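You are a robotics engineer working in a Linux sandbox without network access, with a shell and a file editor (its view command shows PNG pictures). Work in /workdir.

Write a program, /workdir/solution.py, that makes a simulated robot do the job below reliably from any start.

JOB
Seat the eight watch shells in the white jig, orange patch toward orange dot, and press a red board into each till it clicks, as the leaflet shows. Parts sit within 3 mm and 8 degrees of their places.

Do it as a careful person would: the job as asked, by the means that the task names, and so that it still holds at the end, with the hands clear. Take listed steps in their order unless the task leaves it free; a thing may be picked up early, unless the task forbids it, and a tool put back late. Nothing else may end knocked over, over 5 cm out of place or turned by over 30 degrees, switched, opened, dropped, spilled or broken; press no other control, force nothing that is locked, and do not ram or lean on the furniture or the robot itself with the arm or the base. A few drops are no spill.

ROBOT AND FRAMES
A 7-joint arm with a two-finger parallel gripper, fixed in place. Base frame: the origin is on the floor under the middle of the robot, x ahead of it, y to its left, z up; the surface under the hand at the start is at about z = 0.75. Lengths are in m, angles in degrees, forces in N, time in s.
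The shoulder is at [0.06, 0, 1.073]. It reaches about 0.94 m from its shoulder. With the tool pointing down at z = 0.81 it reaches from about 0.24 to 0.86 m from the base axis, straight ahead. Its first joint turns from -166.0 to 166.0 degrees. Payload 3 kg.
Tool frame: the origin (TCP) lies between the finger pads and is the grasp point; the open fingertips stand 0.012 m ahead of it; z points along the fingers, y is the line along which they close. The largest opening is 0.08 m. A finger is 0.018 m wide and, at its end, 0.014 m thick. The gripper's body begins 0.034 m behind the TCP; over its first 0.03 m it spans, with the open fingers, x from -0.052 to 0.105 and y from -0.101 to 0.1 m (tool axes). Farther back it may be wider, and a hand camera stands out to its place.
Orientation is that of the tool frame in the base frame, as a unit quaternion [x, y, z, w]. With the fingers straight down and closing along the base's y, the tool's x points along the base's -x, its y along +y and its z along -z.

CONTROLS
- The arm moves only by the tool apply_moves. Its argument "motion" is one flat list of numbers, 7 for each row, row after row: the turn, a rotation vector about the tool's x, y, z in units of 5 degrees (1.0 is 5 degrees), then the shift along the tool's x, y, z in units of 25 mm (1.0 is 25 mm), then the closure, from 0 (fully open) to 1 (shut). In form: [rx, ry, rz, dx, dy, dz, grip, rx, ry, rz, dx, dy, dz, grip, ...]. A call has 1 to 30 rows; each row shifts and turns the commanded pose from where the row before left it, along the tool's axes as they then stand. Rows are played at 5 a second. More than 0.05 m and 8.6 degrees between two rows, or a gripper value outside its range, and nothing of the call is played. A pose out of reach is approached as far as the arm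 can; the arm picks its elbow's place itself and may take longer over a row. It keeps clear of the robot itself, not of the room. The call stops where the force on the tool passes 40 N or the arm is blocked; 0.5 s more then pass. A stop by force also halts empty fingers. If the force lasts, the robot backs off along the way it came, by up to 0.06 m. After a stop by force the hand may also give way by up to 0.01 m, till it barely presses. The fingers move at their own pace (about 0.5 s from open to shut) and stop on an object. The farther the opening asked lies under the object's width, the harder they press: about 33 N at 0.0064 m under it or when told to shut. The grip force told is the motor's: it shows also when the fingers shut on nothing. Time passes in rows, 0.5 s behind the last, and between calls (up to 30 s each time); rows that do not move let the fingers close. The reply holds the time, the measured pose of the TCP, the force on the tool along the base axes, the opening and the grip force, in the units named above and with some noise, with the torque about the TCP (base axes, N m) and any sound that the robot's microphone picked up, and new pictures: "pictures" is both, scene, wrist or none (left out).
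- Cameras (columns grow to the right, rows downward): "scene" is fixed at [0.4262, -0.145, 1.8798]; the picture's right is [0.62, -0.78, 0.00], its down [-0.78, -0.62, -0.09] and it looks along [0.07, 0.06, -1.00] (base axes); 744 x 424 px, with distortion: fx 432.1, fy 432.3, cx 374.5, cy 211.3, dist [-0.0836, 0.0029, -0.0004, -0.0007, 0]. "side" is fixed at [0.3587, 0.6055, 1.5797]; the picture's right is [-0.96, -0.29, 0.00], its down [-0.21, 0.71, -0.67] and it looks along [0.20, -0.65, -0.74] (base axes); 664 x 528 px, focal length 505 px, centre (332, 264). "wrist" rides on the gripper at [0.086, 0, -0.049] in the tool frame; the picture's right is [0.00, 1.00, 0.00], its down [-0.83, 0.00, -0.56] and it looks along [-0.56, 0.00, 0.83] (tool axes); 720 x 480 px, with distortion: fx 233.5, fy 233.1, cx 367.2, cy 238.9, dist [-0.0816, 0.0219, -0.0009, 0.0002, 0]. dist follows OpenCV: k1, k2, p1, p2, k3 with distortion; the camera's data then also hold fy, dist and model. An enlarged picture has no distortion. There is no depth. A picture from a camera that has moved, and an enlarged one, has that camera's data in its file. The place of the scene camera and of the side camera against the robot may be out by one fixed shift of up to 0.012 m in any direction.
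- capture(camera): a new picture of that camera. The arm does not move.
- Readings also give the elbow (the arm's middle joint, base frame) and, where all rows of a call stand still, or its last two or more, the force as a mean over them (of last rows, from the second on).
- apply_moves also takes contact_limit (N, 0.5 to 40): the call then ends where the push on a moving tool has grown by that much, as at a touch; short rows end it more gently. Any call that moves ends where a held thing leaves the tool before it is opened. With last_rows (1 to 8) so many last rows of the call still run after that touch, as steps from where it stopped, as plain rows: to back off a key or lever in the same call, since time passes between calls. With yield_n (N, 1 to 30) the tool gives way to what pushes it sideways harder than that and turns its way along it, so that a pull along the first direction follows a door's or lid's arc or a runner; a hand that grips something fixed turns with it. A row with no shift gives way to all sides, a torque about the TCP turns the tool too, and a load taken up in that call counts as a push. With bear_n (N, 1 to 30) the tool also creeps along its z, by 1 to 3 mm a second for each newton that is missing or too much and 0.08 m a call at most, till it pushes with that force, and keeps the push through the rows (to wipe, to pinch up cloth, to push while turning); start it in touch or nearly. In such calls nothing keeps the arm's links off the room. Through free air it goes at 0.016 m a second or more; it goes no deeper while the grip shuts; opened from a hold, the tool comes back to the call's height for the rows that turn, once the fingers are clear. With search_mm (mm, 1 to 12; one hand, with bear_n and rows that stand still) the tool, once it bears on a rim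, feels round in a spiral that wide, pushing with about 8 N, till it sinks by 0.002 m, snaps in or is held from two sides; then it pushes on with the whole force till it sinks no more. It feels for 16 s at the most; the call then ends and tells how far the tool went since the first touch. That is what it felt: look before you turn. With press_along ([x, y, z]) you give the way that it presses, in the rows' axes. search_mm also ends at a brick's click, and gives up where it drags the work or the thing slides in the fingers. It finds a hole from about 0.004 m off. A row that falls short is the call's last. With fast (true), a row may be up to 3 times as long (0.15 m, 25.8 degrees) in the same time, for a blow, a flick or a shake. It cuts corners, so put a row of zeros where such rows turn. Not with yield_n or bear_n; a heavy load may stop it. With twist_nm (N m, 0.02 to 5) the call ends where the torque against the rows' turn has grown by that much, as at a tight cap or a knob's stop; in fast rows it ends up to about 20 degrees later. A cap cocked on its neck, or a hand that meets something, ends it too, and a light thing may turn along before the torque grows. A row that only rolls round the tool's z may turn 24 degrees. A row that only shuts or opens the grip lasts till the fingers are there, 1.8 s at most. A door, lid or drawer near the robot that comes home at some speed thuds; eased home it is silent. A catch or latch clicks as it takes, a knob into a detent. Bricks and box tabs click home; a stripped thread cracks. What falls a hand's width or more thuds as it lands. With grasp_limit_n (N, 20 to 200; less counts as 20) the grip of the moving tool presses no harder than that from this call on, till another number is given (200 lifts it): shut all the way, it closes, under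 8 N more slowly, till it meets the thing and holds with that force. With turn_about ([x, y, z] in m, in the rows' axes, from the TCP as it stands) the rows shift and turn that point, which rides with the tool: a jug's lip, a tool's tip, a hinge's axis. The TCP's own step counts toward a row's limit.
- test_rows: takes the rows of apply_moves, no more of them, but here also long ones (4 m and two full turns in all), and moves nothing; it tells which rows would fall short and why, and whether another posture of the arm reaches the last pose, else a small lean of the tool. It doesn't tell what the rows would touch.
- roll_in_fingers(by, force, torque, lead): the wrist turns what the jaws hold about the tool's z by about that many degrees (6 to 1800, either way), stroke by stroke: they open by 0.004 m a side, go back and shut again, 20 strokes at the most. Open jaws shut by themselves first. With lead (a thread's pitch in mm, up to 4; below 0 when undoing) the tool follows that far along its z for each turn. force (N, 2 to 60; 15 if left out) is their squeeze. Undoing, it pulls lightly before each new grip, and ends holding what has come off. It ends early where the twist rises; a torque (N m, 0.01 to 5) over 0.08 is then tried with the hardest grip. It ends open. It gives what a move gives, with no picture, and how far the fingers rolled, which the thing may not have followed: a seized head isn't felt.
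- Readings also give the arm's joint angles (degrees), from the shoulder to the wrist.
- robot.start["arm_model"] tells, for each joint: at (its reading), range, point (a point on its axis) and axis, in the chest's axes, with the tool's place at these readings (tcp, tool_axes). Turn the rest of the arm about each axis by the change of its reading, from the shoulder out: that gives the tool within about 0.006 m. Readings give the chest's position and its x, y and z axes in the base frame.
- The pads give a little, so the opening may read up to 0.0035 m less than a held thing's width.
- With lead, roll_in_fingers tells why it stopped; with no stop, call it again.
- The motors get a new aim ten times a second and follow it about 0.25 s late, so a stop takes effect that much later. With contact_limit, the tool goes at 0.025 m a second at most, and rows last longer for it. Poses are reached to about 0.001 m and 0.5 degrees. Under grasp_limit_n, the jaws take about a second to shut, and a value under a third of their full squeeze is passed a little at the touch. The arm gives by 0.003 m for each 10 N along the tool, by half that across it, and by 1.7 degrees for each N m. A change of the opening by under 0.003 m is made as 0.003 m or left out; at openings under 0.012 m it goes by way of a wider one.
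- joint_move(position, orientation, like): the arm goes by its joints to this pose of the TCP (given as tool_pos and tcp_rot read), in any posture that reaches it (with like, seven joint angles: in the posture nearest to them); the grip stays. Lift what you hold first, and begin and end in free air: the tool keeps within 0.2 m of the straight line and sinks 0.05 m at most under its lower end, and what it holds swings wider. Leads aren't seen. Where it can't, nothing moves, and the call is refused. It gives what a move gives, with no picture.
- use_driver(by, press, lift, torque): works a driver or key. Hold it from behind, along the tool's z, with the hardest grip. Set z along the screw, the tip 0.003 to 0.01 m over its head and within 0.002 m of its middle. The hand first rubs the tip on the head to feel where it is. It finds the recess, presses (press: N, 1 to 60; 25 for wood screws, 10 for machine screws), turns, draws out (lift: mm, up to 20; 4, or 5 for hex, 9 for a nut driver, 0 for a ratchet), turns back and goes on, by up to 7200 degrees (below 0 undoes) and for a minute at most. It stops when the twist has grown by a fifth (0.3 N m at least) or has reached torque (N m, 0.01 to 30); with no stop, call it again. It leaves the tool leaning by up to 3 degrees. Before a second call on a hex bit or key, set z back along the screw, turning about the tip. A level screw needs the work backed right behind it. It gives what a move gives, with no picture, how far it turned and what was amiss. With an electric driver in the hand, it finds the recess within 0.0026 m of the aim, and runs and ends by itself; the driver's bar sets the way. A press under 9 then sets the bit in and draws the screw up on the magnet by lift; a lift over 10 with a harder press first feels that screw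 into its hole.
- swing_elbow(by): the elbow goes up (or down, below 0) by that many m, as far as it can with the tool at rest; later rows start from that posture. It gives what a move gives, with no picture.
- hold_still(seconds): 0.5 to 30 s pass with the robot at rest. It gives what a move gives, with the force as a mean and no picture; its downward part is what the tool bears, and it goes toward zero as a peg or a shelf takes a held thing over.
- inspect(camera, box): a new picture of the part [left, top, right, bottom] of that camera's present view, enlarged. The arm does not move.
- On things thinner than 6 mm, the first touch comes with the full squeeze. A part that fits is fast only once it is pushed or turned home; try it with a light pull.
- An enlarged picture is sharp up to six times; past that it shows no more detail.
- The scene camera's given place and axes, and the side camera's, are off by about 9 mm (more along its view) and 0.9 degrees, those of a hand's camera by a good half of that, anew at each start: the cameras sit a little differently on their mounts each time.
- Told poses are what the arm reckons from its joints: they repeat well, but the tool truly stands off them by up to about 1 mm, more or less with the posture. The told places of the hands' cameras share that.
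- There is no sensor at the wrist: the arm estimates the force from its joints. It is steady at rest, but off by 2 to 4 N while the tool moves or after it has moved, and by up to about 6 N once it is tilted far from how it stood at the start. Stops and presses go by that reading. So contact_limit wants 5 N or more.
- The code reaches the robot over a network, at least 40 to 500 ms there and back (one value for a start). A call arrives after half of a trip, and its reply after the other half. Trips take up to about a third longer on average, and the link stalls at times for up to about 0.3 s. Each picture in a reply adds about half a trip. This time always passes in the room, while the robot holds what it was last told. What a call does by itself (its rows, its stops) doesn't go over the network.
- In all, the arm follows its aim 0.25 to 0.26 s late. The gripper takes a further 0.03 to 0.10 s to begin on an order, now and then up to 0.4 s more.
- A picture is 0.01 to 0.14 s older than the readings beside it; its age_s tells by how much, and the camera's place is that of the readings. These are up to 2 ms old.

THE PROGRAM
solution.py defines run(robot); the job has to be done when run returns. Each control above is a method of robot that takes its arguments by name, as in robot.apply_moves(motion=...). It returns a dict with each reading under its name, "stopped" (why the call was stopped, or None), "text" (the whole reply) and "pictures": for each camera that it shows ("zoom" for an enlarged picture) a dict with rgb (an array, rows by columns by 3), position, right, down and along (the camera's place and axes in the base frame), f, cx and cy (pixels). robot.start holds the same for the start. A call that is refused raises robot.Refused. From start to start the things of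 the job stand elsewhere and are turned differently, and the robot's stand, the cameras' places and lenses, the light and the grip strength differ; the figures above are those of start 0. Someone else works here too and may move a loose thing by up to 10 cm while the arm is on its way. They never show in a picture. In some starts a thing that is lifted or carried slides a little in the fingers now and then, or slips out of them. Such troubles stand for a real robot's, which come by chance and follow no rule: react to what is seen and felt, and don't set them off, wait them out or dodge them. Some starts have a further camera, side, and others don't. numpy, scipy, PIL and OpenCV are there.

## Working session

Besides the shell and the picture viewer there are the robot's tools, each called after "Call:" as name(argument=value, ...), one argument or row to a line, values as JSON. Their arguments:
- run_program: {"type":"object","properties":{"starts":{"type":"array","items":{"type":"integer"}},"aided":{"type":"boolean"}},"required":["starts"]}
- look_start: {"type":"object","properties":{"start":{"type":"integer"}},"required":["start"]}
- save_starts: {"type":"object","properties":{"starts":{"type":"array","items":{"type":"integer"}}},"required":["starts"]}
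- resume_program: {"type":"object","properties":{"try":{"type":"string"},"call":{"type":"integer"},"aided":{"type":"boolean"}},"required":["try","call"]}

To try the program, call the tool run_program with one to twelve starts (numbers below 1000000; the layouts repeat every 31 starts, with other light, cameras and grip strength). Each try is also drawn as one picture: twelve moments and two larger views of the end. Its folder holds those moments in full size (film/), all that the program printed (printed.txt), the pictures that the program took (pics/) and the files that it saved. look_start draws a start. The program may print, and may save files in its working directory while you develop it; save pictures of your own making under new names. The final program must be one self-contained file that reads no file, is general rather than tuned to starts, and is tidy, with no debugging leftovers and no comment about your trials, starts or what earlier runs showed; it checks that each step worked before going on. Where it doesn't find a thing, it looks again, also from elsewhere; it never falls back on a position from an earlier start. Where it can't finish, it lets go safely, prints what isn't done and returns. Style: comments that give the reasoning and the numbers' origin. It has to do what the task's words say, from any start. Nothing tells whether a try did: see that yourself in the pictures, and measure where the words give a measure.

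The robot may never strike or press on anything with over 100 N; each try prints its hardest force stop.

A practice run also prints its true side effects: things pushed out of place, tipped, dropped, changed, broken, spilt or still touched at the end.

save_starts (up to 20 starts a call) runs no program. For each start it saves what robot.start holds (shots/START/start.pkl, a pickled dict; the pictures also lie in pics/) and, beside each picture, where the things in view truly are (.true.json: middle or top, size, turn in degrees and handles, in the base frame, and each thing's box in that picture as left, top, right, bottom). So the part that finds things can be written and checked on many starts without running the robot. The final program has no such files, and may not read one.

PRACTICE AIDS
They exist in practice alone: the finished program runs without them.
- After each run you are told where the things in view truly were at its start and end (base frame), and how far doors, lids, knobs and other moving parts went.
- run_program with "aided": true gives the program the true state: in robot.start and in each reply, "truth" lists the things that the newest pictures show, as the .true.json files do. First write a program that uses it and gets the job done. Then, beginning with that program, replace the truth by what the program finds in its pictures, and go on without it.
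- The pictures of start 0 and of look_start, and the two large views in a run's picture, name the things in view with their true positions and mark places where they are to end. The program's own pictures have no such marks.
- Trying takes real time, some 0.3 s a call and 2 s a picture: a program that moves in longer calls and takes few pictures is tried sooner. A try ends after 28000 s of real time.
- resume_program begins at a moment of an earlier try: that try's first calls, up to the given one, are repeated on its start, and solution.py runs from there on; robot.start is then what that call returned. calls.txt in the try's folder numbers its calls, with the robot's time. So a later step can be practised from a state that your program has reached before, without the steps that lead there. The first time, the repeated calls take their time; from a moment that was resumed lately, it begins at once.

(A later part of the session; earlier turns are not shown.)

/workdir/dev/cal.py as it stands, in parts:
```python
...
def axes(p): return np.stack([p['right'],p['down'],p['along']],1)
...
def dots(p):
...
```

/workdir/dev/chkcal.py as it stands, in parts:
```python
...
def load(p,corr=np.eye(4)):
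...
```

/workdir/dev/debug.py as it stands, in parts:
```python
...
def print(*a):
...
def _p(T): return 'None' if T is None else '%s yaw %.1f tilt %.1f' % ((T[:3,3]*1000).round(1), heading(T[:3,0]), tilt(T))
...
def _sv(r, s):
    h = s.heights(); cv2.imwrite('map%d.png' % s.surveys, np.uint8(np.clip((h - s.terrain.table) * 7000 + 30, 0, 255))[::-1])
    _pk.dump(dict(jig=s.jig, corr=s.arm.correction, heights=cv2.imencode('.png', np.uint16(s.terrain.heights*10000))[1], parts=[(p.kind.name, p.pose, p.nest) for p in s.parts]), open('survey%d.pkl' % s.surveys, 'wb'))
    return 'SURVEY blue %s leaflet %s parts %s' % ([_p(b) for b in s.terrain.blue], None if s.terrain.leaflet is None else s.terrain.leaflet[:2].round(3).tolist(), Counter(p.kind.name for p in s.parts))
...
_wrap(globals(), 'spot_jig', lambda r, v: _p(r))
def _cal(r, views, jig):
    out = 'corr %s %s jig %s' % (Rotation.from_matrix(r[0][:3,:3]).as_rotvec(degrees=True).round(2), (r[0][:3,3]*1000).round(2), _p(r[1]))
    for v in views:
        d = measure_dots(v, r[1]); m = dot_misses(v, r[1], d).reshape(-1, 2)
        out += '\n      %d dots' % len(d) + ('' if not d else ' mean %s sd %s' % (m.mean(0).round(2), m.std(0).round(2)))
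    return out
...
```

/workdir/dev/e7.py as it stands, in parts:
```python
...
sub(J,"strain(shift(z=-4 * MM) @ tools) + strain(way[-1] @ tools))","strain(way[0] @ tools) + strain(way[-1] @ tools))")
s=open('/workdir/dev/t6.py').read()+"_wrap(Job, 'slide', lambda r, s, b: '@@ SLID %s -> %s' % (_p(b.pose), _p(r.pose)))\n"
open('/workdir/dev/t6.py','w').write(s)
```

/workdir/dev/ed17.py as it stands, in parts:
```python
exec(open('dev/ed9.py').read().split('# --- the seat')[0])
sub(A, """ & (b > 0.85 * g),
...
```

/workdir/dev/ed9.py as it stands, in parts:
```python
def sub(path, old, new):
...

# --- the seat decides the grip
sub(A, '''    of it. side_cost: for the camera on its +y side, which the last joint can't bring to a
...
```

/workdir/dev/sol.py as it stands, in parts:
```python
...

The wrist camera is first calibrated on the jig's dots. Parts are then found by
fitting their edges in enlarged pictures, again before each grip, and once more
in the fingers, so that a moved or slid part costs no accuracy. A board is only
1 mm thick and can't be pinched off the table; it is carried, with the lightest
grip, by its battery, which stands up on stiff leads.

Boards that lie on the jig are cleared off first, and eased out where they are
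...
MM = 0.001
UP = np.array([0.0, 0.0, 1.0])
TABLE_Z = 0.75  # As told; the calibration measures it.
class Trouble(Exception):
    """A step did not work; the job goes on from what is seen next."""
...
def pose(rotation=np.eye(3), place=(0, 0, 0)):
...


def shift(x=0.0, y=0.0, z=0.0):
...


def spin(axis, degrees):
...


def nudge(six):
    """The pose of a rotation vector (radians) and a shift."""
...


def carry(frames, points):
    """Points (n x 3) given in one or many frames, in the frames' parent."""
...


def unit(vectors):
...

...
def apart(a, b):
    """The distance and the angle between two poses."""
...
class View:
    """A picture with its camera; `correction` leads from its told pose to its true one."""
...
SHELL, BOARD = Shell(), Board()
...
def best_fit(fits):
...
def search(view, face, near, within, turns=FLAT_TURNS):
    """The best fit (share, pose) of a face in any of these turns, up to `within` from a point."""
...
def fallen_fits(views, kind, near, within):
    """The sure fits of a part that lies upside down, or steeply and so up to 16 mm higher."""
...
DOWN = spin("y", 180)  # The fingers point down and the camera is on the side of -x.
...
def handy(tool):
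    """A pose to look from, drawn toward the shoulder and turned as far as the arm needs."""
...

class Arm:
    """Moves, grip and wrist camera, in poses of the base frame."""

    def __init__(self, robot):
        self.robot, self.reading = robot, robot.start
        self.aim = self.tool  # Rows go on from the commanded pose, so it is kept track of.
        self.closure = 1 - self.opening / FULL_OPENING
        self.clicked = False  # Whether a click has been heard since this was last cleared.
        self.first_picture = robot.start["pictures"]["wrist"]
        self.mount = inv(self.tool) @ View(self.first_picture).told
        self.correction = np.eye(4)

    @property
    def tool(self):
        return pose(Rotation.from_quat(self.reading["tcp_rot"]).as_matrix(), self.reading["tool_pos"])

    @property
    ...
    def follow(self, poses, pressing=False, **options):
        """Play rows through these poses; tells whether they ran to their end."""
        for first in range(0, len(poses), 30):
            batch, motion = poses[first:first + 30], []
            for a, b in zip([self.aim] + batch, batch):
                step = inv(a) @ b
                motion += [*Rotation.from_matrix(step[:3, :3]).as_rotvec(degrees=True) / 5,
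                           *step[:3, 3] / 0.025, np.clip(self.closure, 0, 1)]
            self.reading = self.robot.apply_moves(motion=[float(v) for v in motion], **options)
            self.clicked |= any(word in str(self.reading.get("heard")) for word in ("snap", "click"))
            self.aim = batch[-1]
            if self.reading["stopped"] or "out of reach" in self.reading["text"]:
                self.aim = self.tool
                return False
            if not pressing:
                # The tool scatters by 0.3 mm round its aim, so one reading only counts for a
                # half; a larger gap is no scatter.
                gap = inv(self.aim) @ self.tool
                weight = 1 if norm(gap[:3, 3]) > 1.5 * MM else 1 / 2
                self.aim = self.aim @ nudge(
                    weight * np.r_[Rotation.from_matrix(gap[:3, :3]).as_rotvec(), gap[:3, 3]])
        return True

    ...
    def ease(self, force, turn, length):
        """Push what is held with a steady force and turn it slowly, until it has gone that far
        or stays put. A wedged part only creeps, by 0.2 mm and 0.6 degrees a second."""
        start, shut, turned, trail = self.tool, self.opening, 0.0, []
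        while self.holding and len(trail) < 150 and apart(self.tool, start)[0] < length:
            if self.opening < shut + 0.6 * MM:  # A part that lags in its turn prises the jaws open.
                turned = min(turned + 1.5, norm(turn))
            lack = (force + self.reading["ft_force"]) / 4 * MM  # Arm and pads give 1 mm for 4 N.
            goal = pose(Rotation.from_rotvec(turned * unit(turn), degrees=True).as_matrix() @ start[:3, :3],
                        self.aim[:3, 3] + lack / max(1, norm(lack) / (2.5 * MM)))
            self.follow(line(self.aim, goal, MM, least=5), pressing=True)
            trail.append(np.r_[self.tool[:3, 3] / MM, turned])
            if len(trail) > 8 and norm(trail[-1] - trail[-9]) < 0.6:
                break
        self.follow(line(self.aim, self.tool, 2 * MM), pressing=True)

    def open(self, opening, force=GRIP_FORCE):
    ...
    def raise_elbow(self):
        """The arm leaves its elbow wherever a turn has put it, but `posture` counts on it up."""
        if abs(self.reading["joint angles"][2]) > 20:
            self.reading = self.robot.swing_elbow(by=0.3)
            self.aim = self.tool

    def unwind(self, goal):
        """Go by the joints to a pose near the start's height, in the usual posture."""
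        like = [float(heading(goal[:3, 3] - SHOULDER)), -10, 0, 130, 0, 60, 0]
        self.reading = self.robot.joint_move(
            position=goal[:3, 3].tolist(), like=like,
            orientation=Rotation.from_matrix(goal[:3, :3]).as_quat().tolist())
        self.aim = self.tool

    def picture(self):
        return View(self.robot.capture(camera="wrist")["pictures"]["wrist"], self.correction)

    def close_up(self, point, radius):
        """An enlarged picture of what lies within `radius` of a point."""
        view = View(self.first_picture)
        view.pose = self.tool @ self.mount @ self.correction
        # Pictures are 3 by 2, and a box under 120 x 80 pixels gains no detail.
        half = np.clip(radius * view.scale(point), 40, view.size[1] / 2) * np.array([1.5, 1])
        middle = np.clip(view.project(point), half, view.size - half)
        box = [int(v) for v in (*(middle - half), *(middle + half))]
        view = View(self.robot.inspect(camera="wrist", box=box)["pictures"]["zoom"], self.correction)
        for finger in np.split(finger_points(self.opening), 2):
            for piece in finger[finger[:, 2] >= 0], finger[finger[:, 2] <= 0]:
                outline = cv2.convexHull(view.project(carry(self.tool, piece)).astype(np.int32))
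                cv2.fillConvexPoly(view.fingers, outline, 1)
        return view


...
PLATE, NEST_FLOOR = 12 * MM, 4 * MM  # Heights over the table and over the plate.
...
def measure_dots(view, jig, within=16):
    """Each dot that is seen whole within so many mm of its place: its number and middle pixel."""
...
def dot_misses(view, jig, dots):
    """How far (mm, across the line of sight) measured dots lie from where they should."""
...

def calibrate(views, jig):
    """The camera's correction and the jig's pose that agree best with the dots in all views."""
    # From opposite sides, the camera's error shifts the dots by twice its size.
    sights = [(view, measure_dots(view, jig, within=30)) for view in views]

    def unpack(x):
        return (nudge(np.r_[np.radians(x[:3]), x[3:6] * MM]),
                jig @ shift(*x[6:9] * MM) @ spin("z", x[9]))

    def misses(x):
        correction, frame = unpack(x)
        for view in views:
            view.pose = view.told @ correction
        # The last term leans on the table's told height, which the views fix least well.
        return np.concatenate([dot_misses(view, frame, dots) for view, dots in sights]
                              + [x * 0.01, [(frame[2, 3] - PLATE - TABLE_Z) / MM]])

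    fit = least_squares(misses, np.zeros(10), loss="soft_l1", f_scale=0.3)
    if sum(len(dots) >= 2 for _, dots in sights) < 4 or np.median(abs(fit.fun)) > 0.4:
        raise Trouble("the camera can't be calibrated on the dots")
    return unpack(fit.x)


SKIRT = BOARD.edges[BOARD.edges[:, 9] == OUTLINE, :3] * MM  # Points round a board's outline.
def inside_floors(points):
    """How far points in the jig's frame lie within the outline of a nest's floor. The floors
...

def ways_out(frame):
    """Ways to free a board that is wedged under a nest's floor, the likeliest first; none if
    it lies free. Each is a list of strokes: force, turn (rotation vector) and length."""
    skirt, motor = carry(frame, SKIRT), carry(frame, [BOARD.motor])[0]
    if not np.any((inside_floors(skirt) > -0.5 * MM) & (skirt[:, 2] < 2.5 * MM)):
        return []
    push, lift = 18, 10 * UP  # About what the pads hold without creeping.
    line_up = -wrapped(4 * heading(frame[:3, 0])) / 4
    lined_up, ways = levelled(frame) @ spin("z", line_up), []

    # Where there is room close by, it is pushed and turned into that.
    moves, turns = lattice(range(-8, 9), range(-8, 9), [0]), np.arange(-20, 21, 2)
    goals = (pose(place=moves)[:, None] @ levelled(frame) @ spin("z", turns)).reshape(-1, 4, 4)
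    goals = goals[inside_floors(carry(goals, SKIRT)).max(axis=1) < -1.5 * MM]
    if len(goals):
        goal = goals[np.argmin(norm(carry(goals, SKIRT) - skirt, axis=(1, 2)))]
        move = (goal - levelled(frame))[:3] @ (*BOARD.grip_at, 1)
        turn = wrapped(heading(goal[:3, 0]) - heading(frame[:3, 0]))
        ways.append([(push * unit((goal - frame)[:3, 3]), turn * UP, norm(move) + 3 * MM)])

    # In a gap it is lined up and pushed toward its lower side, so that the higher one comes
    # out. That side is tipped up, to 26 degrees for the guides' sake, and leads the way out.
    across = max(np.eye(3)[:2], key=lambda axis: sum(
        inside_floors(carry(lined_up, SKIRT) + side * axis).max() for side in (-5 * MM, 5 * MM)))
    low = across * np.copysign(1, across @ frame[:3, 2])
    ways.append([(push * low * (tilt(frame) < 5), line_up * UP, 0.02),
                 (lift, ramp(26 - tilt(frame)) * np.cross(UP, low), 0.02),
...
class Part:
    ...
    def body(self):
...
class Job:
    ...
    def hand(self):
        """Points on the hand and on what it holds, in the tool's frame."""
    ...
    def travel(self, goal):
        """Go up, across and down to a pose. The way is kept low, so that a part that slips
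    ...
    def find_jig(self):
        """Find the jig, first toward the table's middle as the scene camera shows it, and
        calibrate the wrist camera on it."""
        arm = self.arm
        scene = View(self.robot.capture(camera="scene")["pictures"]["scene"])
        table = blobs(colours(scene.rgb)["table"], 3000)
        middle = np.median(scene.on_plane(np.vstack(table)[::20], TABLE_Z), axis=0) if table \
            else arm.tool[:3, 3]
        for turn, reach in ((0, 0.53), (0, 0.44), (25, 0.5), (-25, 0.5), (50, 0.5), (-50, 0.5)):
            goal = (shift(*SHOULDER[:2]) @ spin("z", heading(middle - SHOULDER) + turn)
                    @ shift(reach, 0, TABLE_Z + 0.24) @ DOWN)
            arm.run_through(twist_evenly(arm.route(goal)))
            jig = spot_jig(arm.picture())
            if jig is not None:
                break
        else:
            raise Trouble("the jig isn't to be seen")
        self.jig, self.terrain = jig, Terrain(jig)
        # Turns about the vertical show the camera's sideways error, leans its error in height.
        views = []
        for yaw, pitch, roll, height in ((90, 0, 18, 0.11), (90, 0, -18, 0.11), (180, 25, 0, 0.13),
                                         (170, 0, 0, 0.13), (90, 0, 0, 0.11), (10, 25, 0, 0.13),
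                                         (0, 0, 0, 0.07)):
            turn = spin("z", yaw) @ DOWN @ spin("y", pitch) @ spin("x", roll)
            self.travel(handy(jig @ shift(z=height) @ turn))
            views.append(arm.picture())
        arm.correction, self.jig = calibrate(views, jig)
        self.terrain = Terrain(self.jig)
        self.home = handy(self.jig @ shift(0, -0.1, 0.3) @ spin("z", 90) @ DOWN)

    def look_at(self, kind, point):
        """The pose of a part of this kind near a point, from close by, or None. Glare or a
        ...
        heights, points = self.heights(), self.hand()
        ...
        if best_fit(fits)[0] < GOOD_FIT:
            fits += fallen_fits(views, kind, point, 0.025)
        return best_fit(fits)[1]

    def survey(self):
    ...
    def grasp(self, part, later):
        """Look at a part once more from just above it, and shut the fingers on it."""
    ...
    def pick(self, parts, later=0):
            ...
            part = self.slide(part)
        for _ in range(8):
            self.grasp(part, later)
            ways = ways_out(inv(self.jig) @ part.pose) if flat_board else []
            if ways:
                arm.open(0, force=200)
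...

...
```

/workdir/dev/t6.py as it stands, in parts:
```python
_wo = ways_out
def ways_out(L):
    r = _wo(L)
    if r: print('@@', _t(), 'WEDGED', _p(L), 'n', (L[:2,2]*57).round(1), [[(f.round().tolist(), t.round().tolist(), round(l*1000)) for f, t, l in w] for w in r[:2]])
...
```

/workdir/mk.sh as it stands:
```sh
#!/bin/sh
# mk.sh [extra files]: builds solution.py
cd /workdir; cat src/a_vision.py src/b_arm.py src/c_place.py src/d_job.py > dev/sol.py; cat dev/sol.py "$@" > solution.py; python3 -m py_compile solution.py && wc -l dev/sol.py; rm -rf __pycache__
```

View /tmp/m.png

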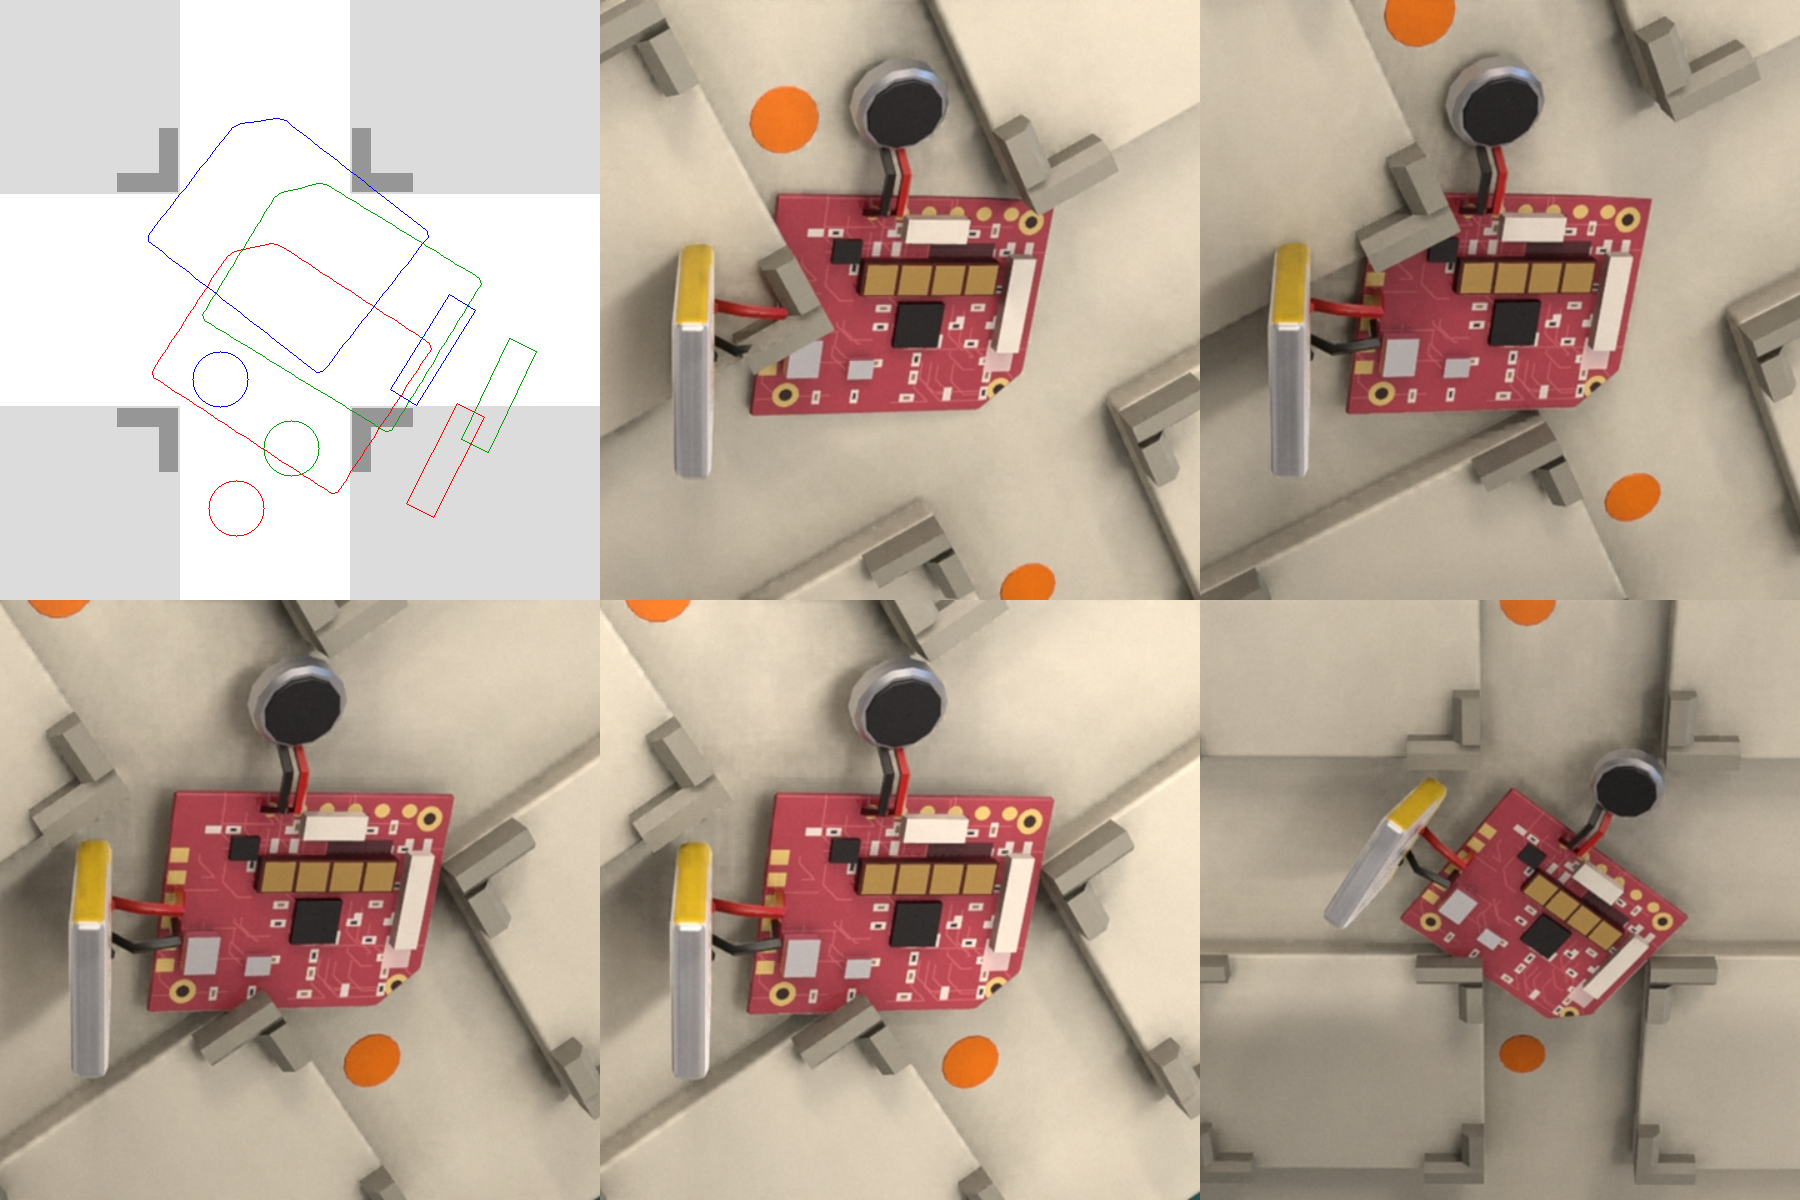

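```bash
cd /workdir && cp -r src src_058 && cat > dev/ed18.py <<'E'
exec(open('dev/ed9.py').read().split('# --- the seat')[0])
# --- joint offsets
sub(A,'''The wrist camera is first calibrated on the jig's dots. Parts are then found by
fitting their edges in enlarged pictures, again before each grip, and once more
in the fingers, so that a moved or slid part costs no accuracy. A board is only
1 mm thick and can't be pinched off the table; it is carried, with the lightest
grip, by its battery, which stands up on stiff leads.
''','''The wrist camera and the arm's joints are first calibrated on the jig's dots.
Parts are then found by fitting their edges in enlarged pictures, again before
each grip, and once more in the fingers, so that a moved or slid part costs no
accuracy. A board is only 1 mm thick and can't be pinched off the table; it is
carried, with the lightest grip, by its battery, which stands up on stiff leads.
''')
sub(B,'''class Arm:
    """Moves, grip and wrist camera, in poses of the base frame."""

    def __init__(self, robot):
        self.robot, self.reading = robot, robot.start
''','''def tool_by_joints(model, angles):
    """The tool's pose at these joint angles, in the chest's axes."""
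    turns = np.radians(np.subtract(angles, model["at"]))[:, None] * model["axis"]
    turns, points = Rotation.from_rotvec(turns), np.array(model["point"], float)
    return np.linalg.multi_dot([*pose(turns.as_matrix(), points - turns.apply(points)),
                                pose(np.transpose(model["tool_axes"]), model["tcp"])])


class Arm:
    """Moves, grip and wrist camera, in calibrated poses of the base frame."""

    def __init__(self, robot):
        self.robot = robot
        self.offsets = np.zeros(7)   # What the joints' readings lack.
        self.correction = np.eye(4)  # How the camera sits off its told place on the hand.
        self.read(robot.start)
''')
sub(B,'''        self.correction = np.eye(4)

    @property
    def tool(self):
        return pose(Rotation.from_quat(self.reading["tcp_rot"]).as_matrix(), self.reading["tool_pos"])
''','''
    def tool_error(self, reading, offsets):
        """What leads from the tool's told pose to its true one, with these offsets of the joints."""
        model, angles = self.robot.start["arm_model"], np.array(reading["joint angles"])
        return inv(tool_by_joints(model, angles)) @ tool_by_joints(model, angles + offsets)

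    def camera_error(self, tool_error, correction):
        return inv(self.mount) @ tool_error @ self.mount @ correction

    def read(self, reading):
        self.reading, self.error = reading, self.tool_error(reading, self.offsets)
        told = pose(Rotation.from_quat(reading["tcp_rot"]).as_matrix(), reading["tool_pos"])
        self.tool = told @ self.error
''')
sub(B,'''                step = inv(a) @ b
''','''                step = self.error @ inv(a) @ b @ inv(self.error)  # Rows are in the told axes.
''')
sub(B,'''            self.reading = self.robot.apply_moves(motion=[float(v) for v in motion], **options)
''','''            told_aim = batch[-1] @ inv(self.error)
            self.read(self.robot.apply_moves(motion=[float(v) for v in motion], **options))
''')
sub(B,'''            self.aim = batch[-1]
''','''            self.aim = told_aim @ self.error
''')
sub(B,'''            self.reading = self.robot.swing_elbow(by=0.3)
''','''            self.read(self.robot.swing_elbow(by=0.3))
''')
sub(B,'''        self.reading = self.robot.joint_move(
            position=goal[:3, 3].tolist(), like=like,
            orientation=Rotation.from_matrix(goal[:3, :3]).as_quat().tolist())
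''','''        self.read(self.robot.joint_move(
            position=goal[:3, 3].tolist(), like=like,
            orientation=Rotation.from_matrix(goal[:3, :3]).as_quat().tolist()))
''')
sub(B,'''        return View(self.robot.capture(camera="wrist")["pictures"]["wrist"], self.correction)
''','''        picture = self.robot.capture(camera="wrist")["pictures"]["wrist"]
        return View(picture, self.camera_error(self.error, self.correction))
''')
sub(B,'''        view = View(self.robot.inspect(camera="wrist", box=box)["pictures"]["zoom"], self.correction)
''','''        picture = self.robot.inspect(camera="wrist", box=box)["pictures"]["zoom"]
        view = View(picture, self.camera_error(self.error, self.correction))
''')
s=open(C).read()
i=s.index('def calibrate('); j=s.index('SKIRT = ')
s=s[:i]+'''def calibrate(arm, views, readings, jig):
    """The camera's correction, the joints' offsets and the jig's pose that agree best with the
    dots in all views. Offsets that nearly cancel at the TCP can still lean the camera by 0.7
    degrees, which is more than the fits allow."""
    # From opposite sides, the camera's error shifts the dots by twice its size.
    sights = [(view, measure_dots(view, jig, within=30)) for view in views]

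    def unpack(x):  # The first joint's offset is part of the jig's pose, the last one's of the camera's.
        return (nudge(np.r_[np.radians(x[:3]), x[3:6] * MM]), np.r_[0, x[10:], 0],
                jig @ shift(*x[6:9] * MM) @ spin("z", x[9]))

    def misses(x):
        correction, offsets, frame = unpack(x)
        for view, reading in zip(views, readings):
            view.pose = view.told @ arm.camera_error(arm.tool_error(reading, offsets), correction)
        # Where the views tell little, the fit leans on the table's told height and on small
        # offsets: 0.1 degrees, or 1 mm at the arm's length, counts like a dot that is 0.3 mm off.
        return np.concatenate([dot_misses(view, frame, dots) for view, dots in sights]
                              + [x * 0.01, offsets * 3, [(frame[2, 3] - PLATE - TABLE_Z) / MM]])

    fit = least_squares(misses, np.zeros(15), loss="soft_l1", f_scale=0.3)
    if sum(len(dots) >= 2 for _, dots in sights) < 5 or np.median(abs(fit.fun)) > 0.4:
        raise Trouble("the camera can't be calibrated on the dots")
    return unpack(fit.x)


'''+s[j:]
open(C,'w').write(s)
sub(D,'''        # Turns about the vertical show the camera's sideways error, leans its error in height.
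        views = []
        for yaw, pitch, roll, height in ((90, 0, 18, 0.11), (90, 0, -18, 0.11), (180, 25, 0, 0.13),
                                         (170, 0, 0, 0.13), (90, 0, 0, 0.11), (10, 25, 0, 0.13),
                                         (0, 0, 0, 0.07)):
            turn = spin("z", yaw) @ DOWN @ spin("y", pitch) @ spin("x", roll)
            self.travel(handy(jig @ shift(z=height) @ turn))
            views.append(arm.picture())
        arm.correction, self.jig = calibrate(views, jig)
''','''        # Turns about the vertical show the camera's sideways error, leans its error in height,
        # and views from the jig's two ends how the jig is turned.
        views, readings = [], []
        for x, z, yaw, pitch, roll in ((0, 110, 90, 0, 18), (0, 110, 90, 0, -18), (0, 130, 180, 25, 0),
                                       (0, 130, 170, 0, 0), (-120, 80, 90, 0, 0), (70, 80, 90, 0, 0),
                                       (0, 130, 10, 25, 0), (0, 70, 0, 0, 0), (110, 70, 0, 0, 0)):
            turn = spin("z", yaw) @ DOWN @ spin("y", pitch) @ spin("x", roll)
            self.travel(handy(jig @ shift(x * MM, 0, z * MM) @ turn))
            views.append(arm.picture())
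            readings.append(arm.reading)
        arm.correction, arm.offsets, self.jig = calibrate(arm, views, readings, jig)
''')
sub(D,'''        calibrate the wrist camera on it."""''','''        calibrate the arm on it."""''')
# --- a seated shell's outline
sub(D,'''            fits += fallen_fits(views, kind, point, 0.025)
        return best_fit(fits)[1]
''','''            # A seated shell that a board hides has the outline of an upturned one.
            fits += (fit for fit in fallen_fits(views, kind, point, 0.025)
                     if not self.within_seated_shell(carry(fit[1], kind.body).mean(axis=0)))
        return best_fit(fits)[1]

    def within_seated_shell(self, point):
        return any(norm((point - part.place)[:2]) < 0.016 and point[2] < part.body[:, 2].max()
                   for part in self.parts if part.kind is SHELL and part.nest is not None)
''')
# --- wedged under a guide
sub(C,'''def ways_out(frame):
    """Ways to free a board that is wedged under a nest's floor, the likeliest first; none if
    it lies free. Each is a list of strokes: force, turn (rotation vector) and length."""
    skirt, motor = carry(frame, SKIRT), carry(frame, [BOARD.motor])[0]
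    if not np.any((inside_floors(skirt) > -0.5 * MM) & (skirt[:, 2] < 2.5 * MM)):
''','''def ways_out(frame, caught):
    """Ways to free a board that is wedged under a nest's floor, the likeliest first; none if
    it lies free. Each is a list of strokes: force, turn (rotation vector) and length. An edge
    at the floor's height may lie on it or under a guide; that shows when it is `caught` in a lift."""
    skirt, motor = carry(frame, SKIRT), carry(frame, [BOARD.motor])[0]
    if not np.any((inside_floors(skirt) > -0.5 * MM) & (caught | (skirt[:, 2] < 2.5 * MM))):
''')
sub(C,"turn * UP, norm(move) + 3 * MM)])","turn * UP, norm(move))])")
sub(D,'''        for _ in range(8):
            self.grasp(part, later)
            ways = ways_out(inv(self.jig) @ part.pose) if flat_board else []
''','''        for tries in range(8):
            self.grasp(part, later)
            ways = ways_out(inv(self.jig) @ part.pose, tries > 0) if flat_board else []
''')
sub(B,'''        while self.holding and len(trail) < 150 and apart(self.tool, start)[0] < length:
''','''        while self.holding and len(trail) < 150:
            # The part lags behind the tool by 1 mm for 6 N.
            left = length + norm(self.reading["ft_force"]) / 6 * MM - apart(self.tool, start)[0]
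            if left < 0:
                break
''')
sub(B,"self.aim[:3, 3] + lack / max(1, norm(lack) / (2.5 * MM)))","self.aim[:3, 3] + unit(lack) * min(norm(lack), left + MM, 2.5 * MM))")
E
python3 dev/ed18.py && python3 - <<'E'
s=open('/workdir/dev/debug.py').read()
s=s.replace("def _cal(r, views, jig):\n","def _cal(r, arm, views, readings, jig):\n    off=r[1]; r=(r[0],r[2])\n").replace("_p(r[1]))\n    for v in views","_p(r[1])) + ' offsets %s' % off.round(2)\n    for v in views")
s=s.replace("corr=s.arm.correction,","corr=s.arm.correction, offsets=s.arm.offsets,")
open('/workdir/dev/debug.py','w').write(s)
s=open('/workdir/dev/t6.py').read()
s=s.replace("def ways_out(L):\n    r = _wo(L)","def ways_out(L, c):\n    r = _wo(L, c)")
open('/workdir/dev/t6.py','w').write(s)
E
./mk.sh dev/debug.py dev/t6.py dev/t11.py; grep -h "SURVEY" runs/05[58]*/log.txt | head -0; python3 - <<'E'
import glob,re,ast,sys,pickle
sys.path.insert(0,'/workdir/dev')
from sol import *
seen={}
for f in sorted(glob.glob('/workdir/runs/0*/log.txt')):
    t=open(f).read(); m=re.search(r'leaflet (\[\[.*?\]\])',t)
    try: S=pickle.load(open(f[:-7]+'survey1.pkl','rb'))
    except Exception: continue
    if m and len(ast.literal_eval(m.group(1))[0])==3: seen[int(f.split('start')[1].split('/')[0].split('_')[0])%31]=(carry(inv(S['jig']),ast.literal_eval(m.group(1)))[:,:2]/MM).round().tolist()
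for k in sorted(seen): print(k,seen[k])
E
```

```text
1736 dev/sol.py
0 [[-213.0, 206.0], [217.0, 204.0]]
1 [[-211.0, 208.0], [219.0, 208.0]]
2 [[-217.0, 209.0], [213.0, 205.0]]
3 [[-163.0, 159.0], [266.0, 160.0]]
4 [[-208.0, 192.0], [222.0, 197.0]]
5 [[-198.0, 198.0], [232.0, 201.0]]
6 [[-217.0, 207.0], [213.0, 205.0]]
7 [[-203.0, 201.0], [227.0, 195.0]]
8 [[-177.0, 183.0], [253.0, 199.0]]
9 [[-210.0, 207.0], [220.0, 206.0]]
10 [[-198.0, 185.0], [233.0, 196.0]]
11 [[-215.0, 204.0], [215.0, 204.0]]
12 [[-215.0, 206.0], [215.0, 203.0]]
13 [[-172.0, 180.0], [257.0, 201.0]]
14 [[-207.0, 205.0], [223.0, 207.0]]
15 [[-207.0, 198.0], [223.0, 201.0]]
16 [[-201.0, 195.0], [229.0, 181.0]]
17 [[-206.0, 205.0], [224.0, 206.0]]
21 [[-212.0, 205.0], [218.0, 206.0]]
22 [[-212.0, 208.0], [218.0, 208.0]]
23 [[-209.0, 206.0], [221.0, 208.0]]
24 [[-211.0, 206.0], [219.0, 205.0]]
25 [[-215.0, 206.0], [215.0, 204.0]]
26 [[-201.0, 194.0], [229.0, 199.0]]
27 [[-212.0, 208.0], [218.0, 209.0]]
28 [[-196.0, 199.0], [234.0, 198.0]]
29 [[-218.0, 207.0], [212.0, 205.0]]
30 [[-210.0, 207.0], [220.0, 206.0]]
```

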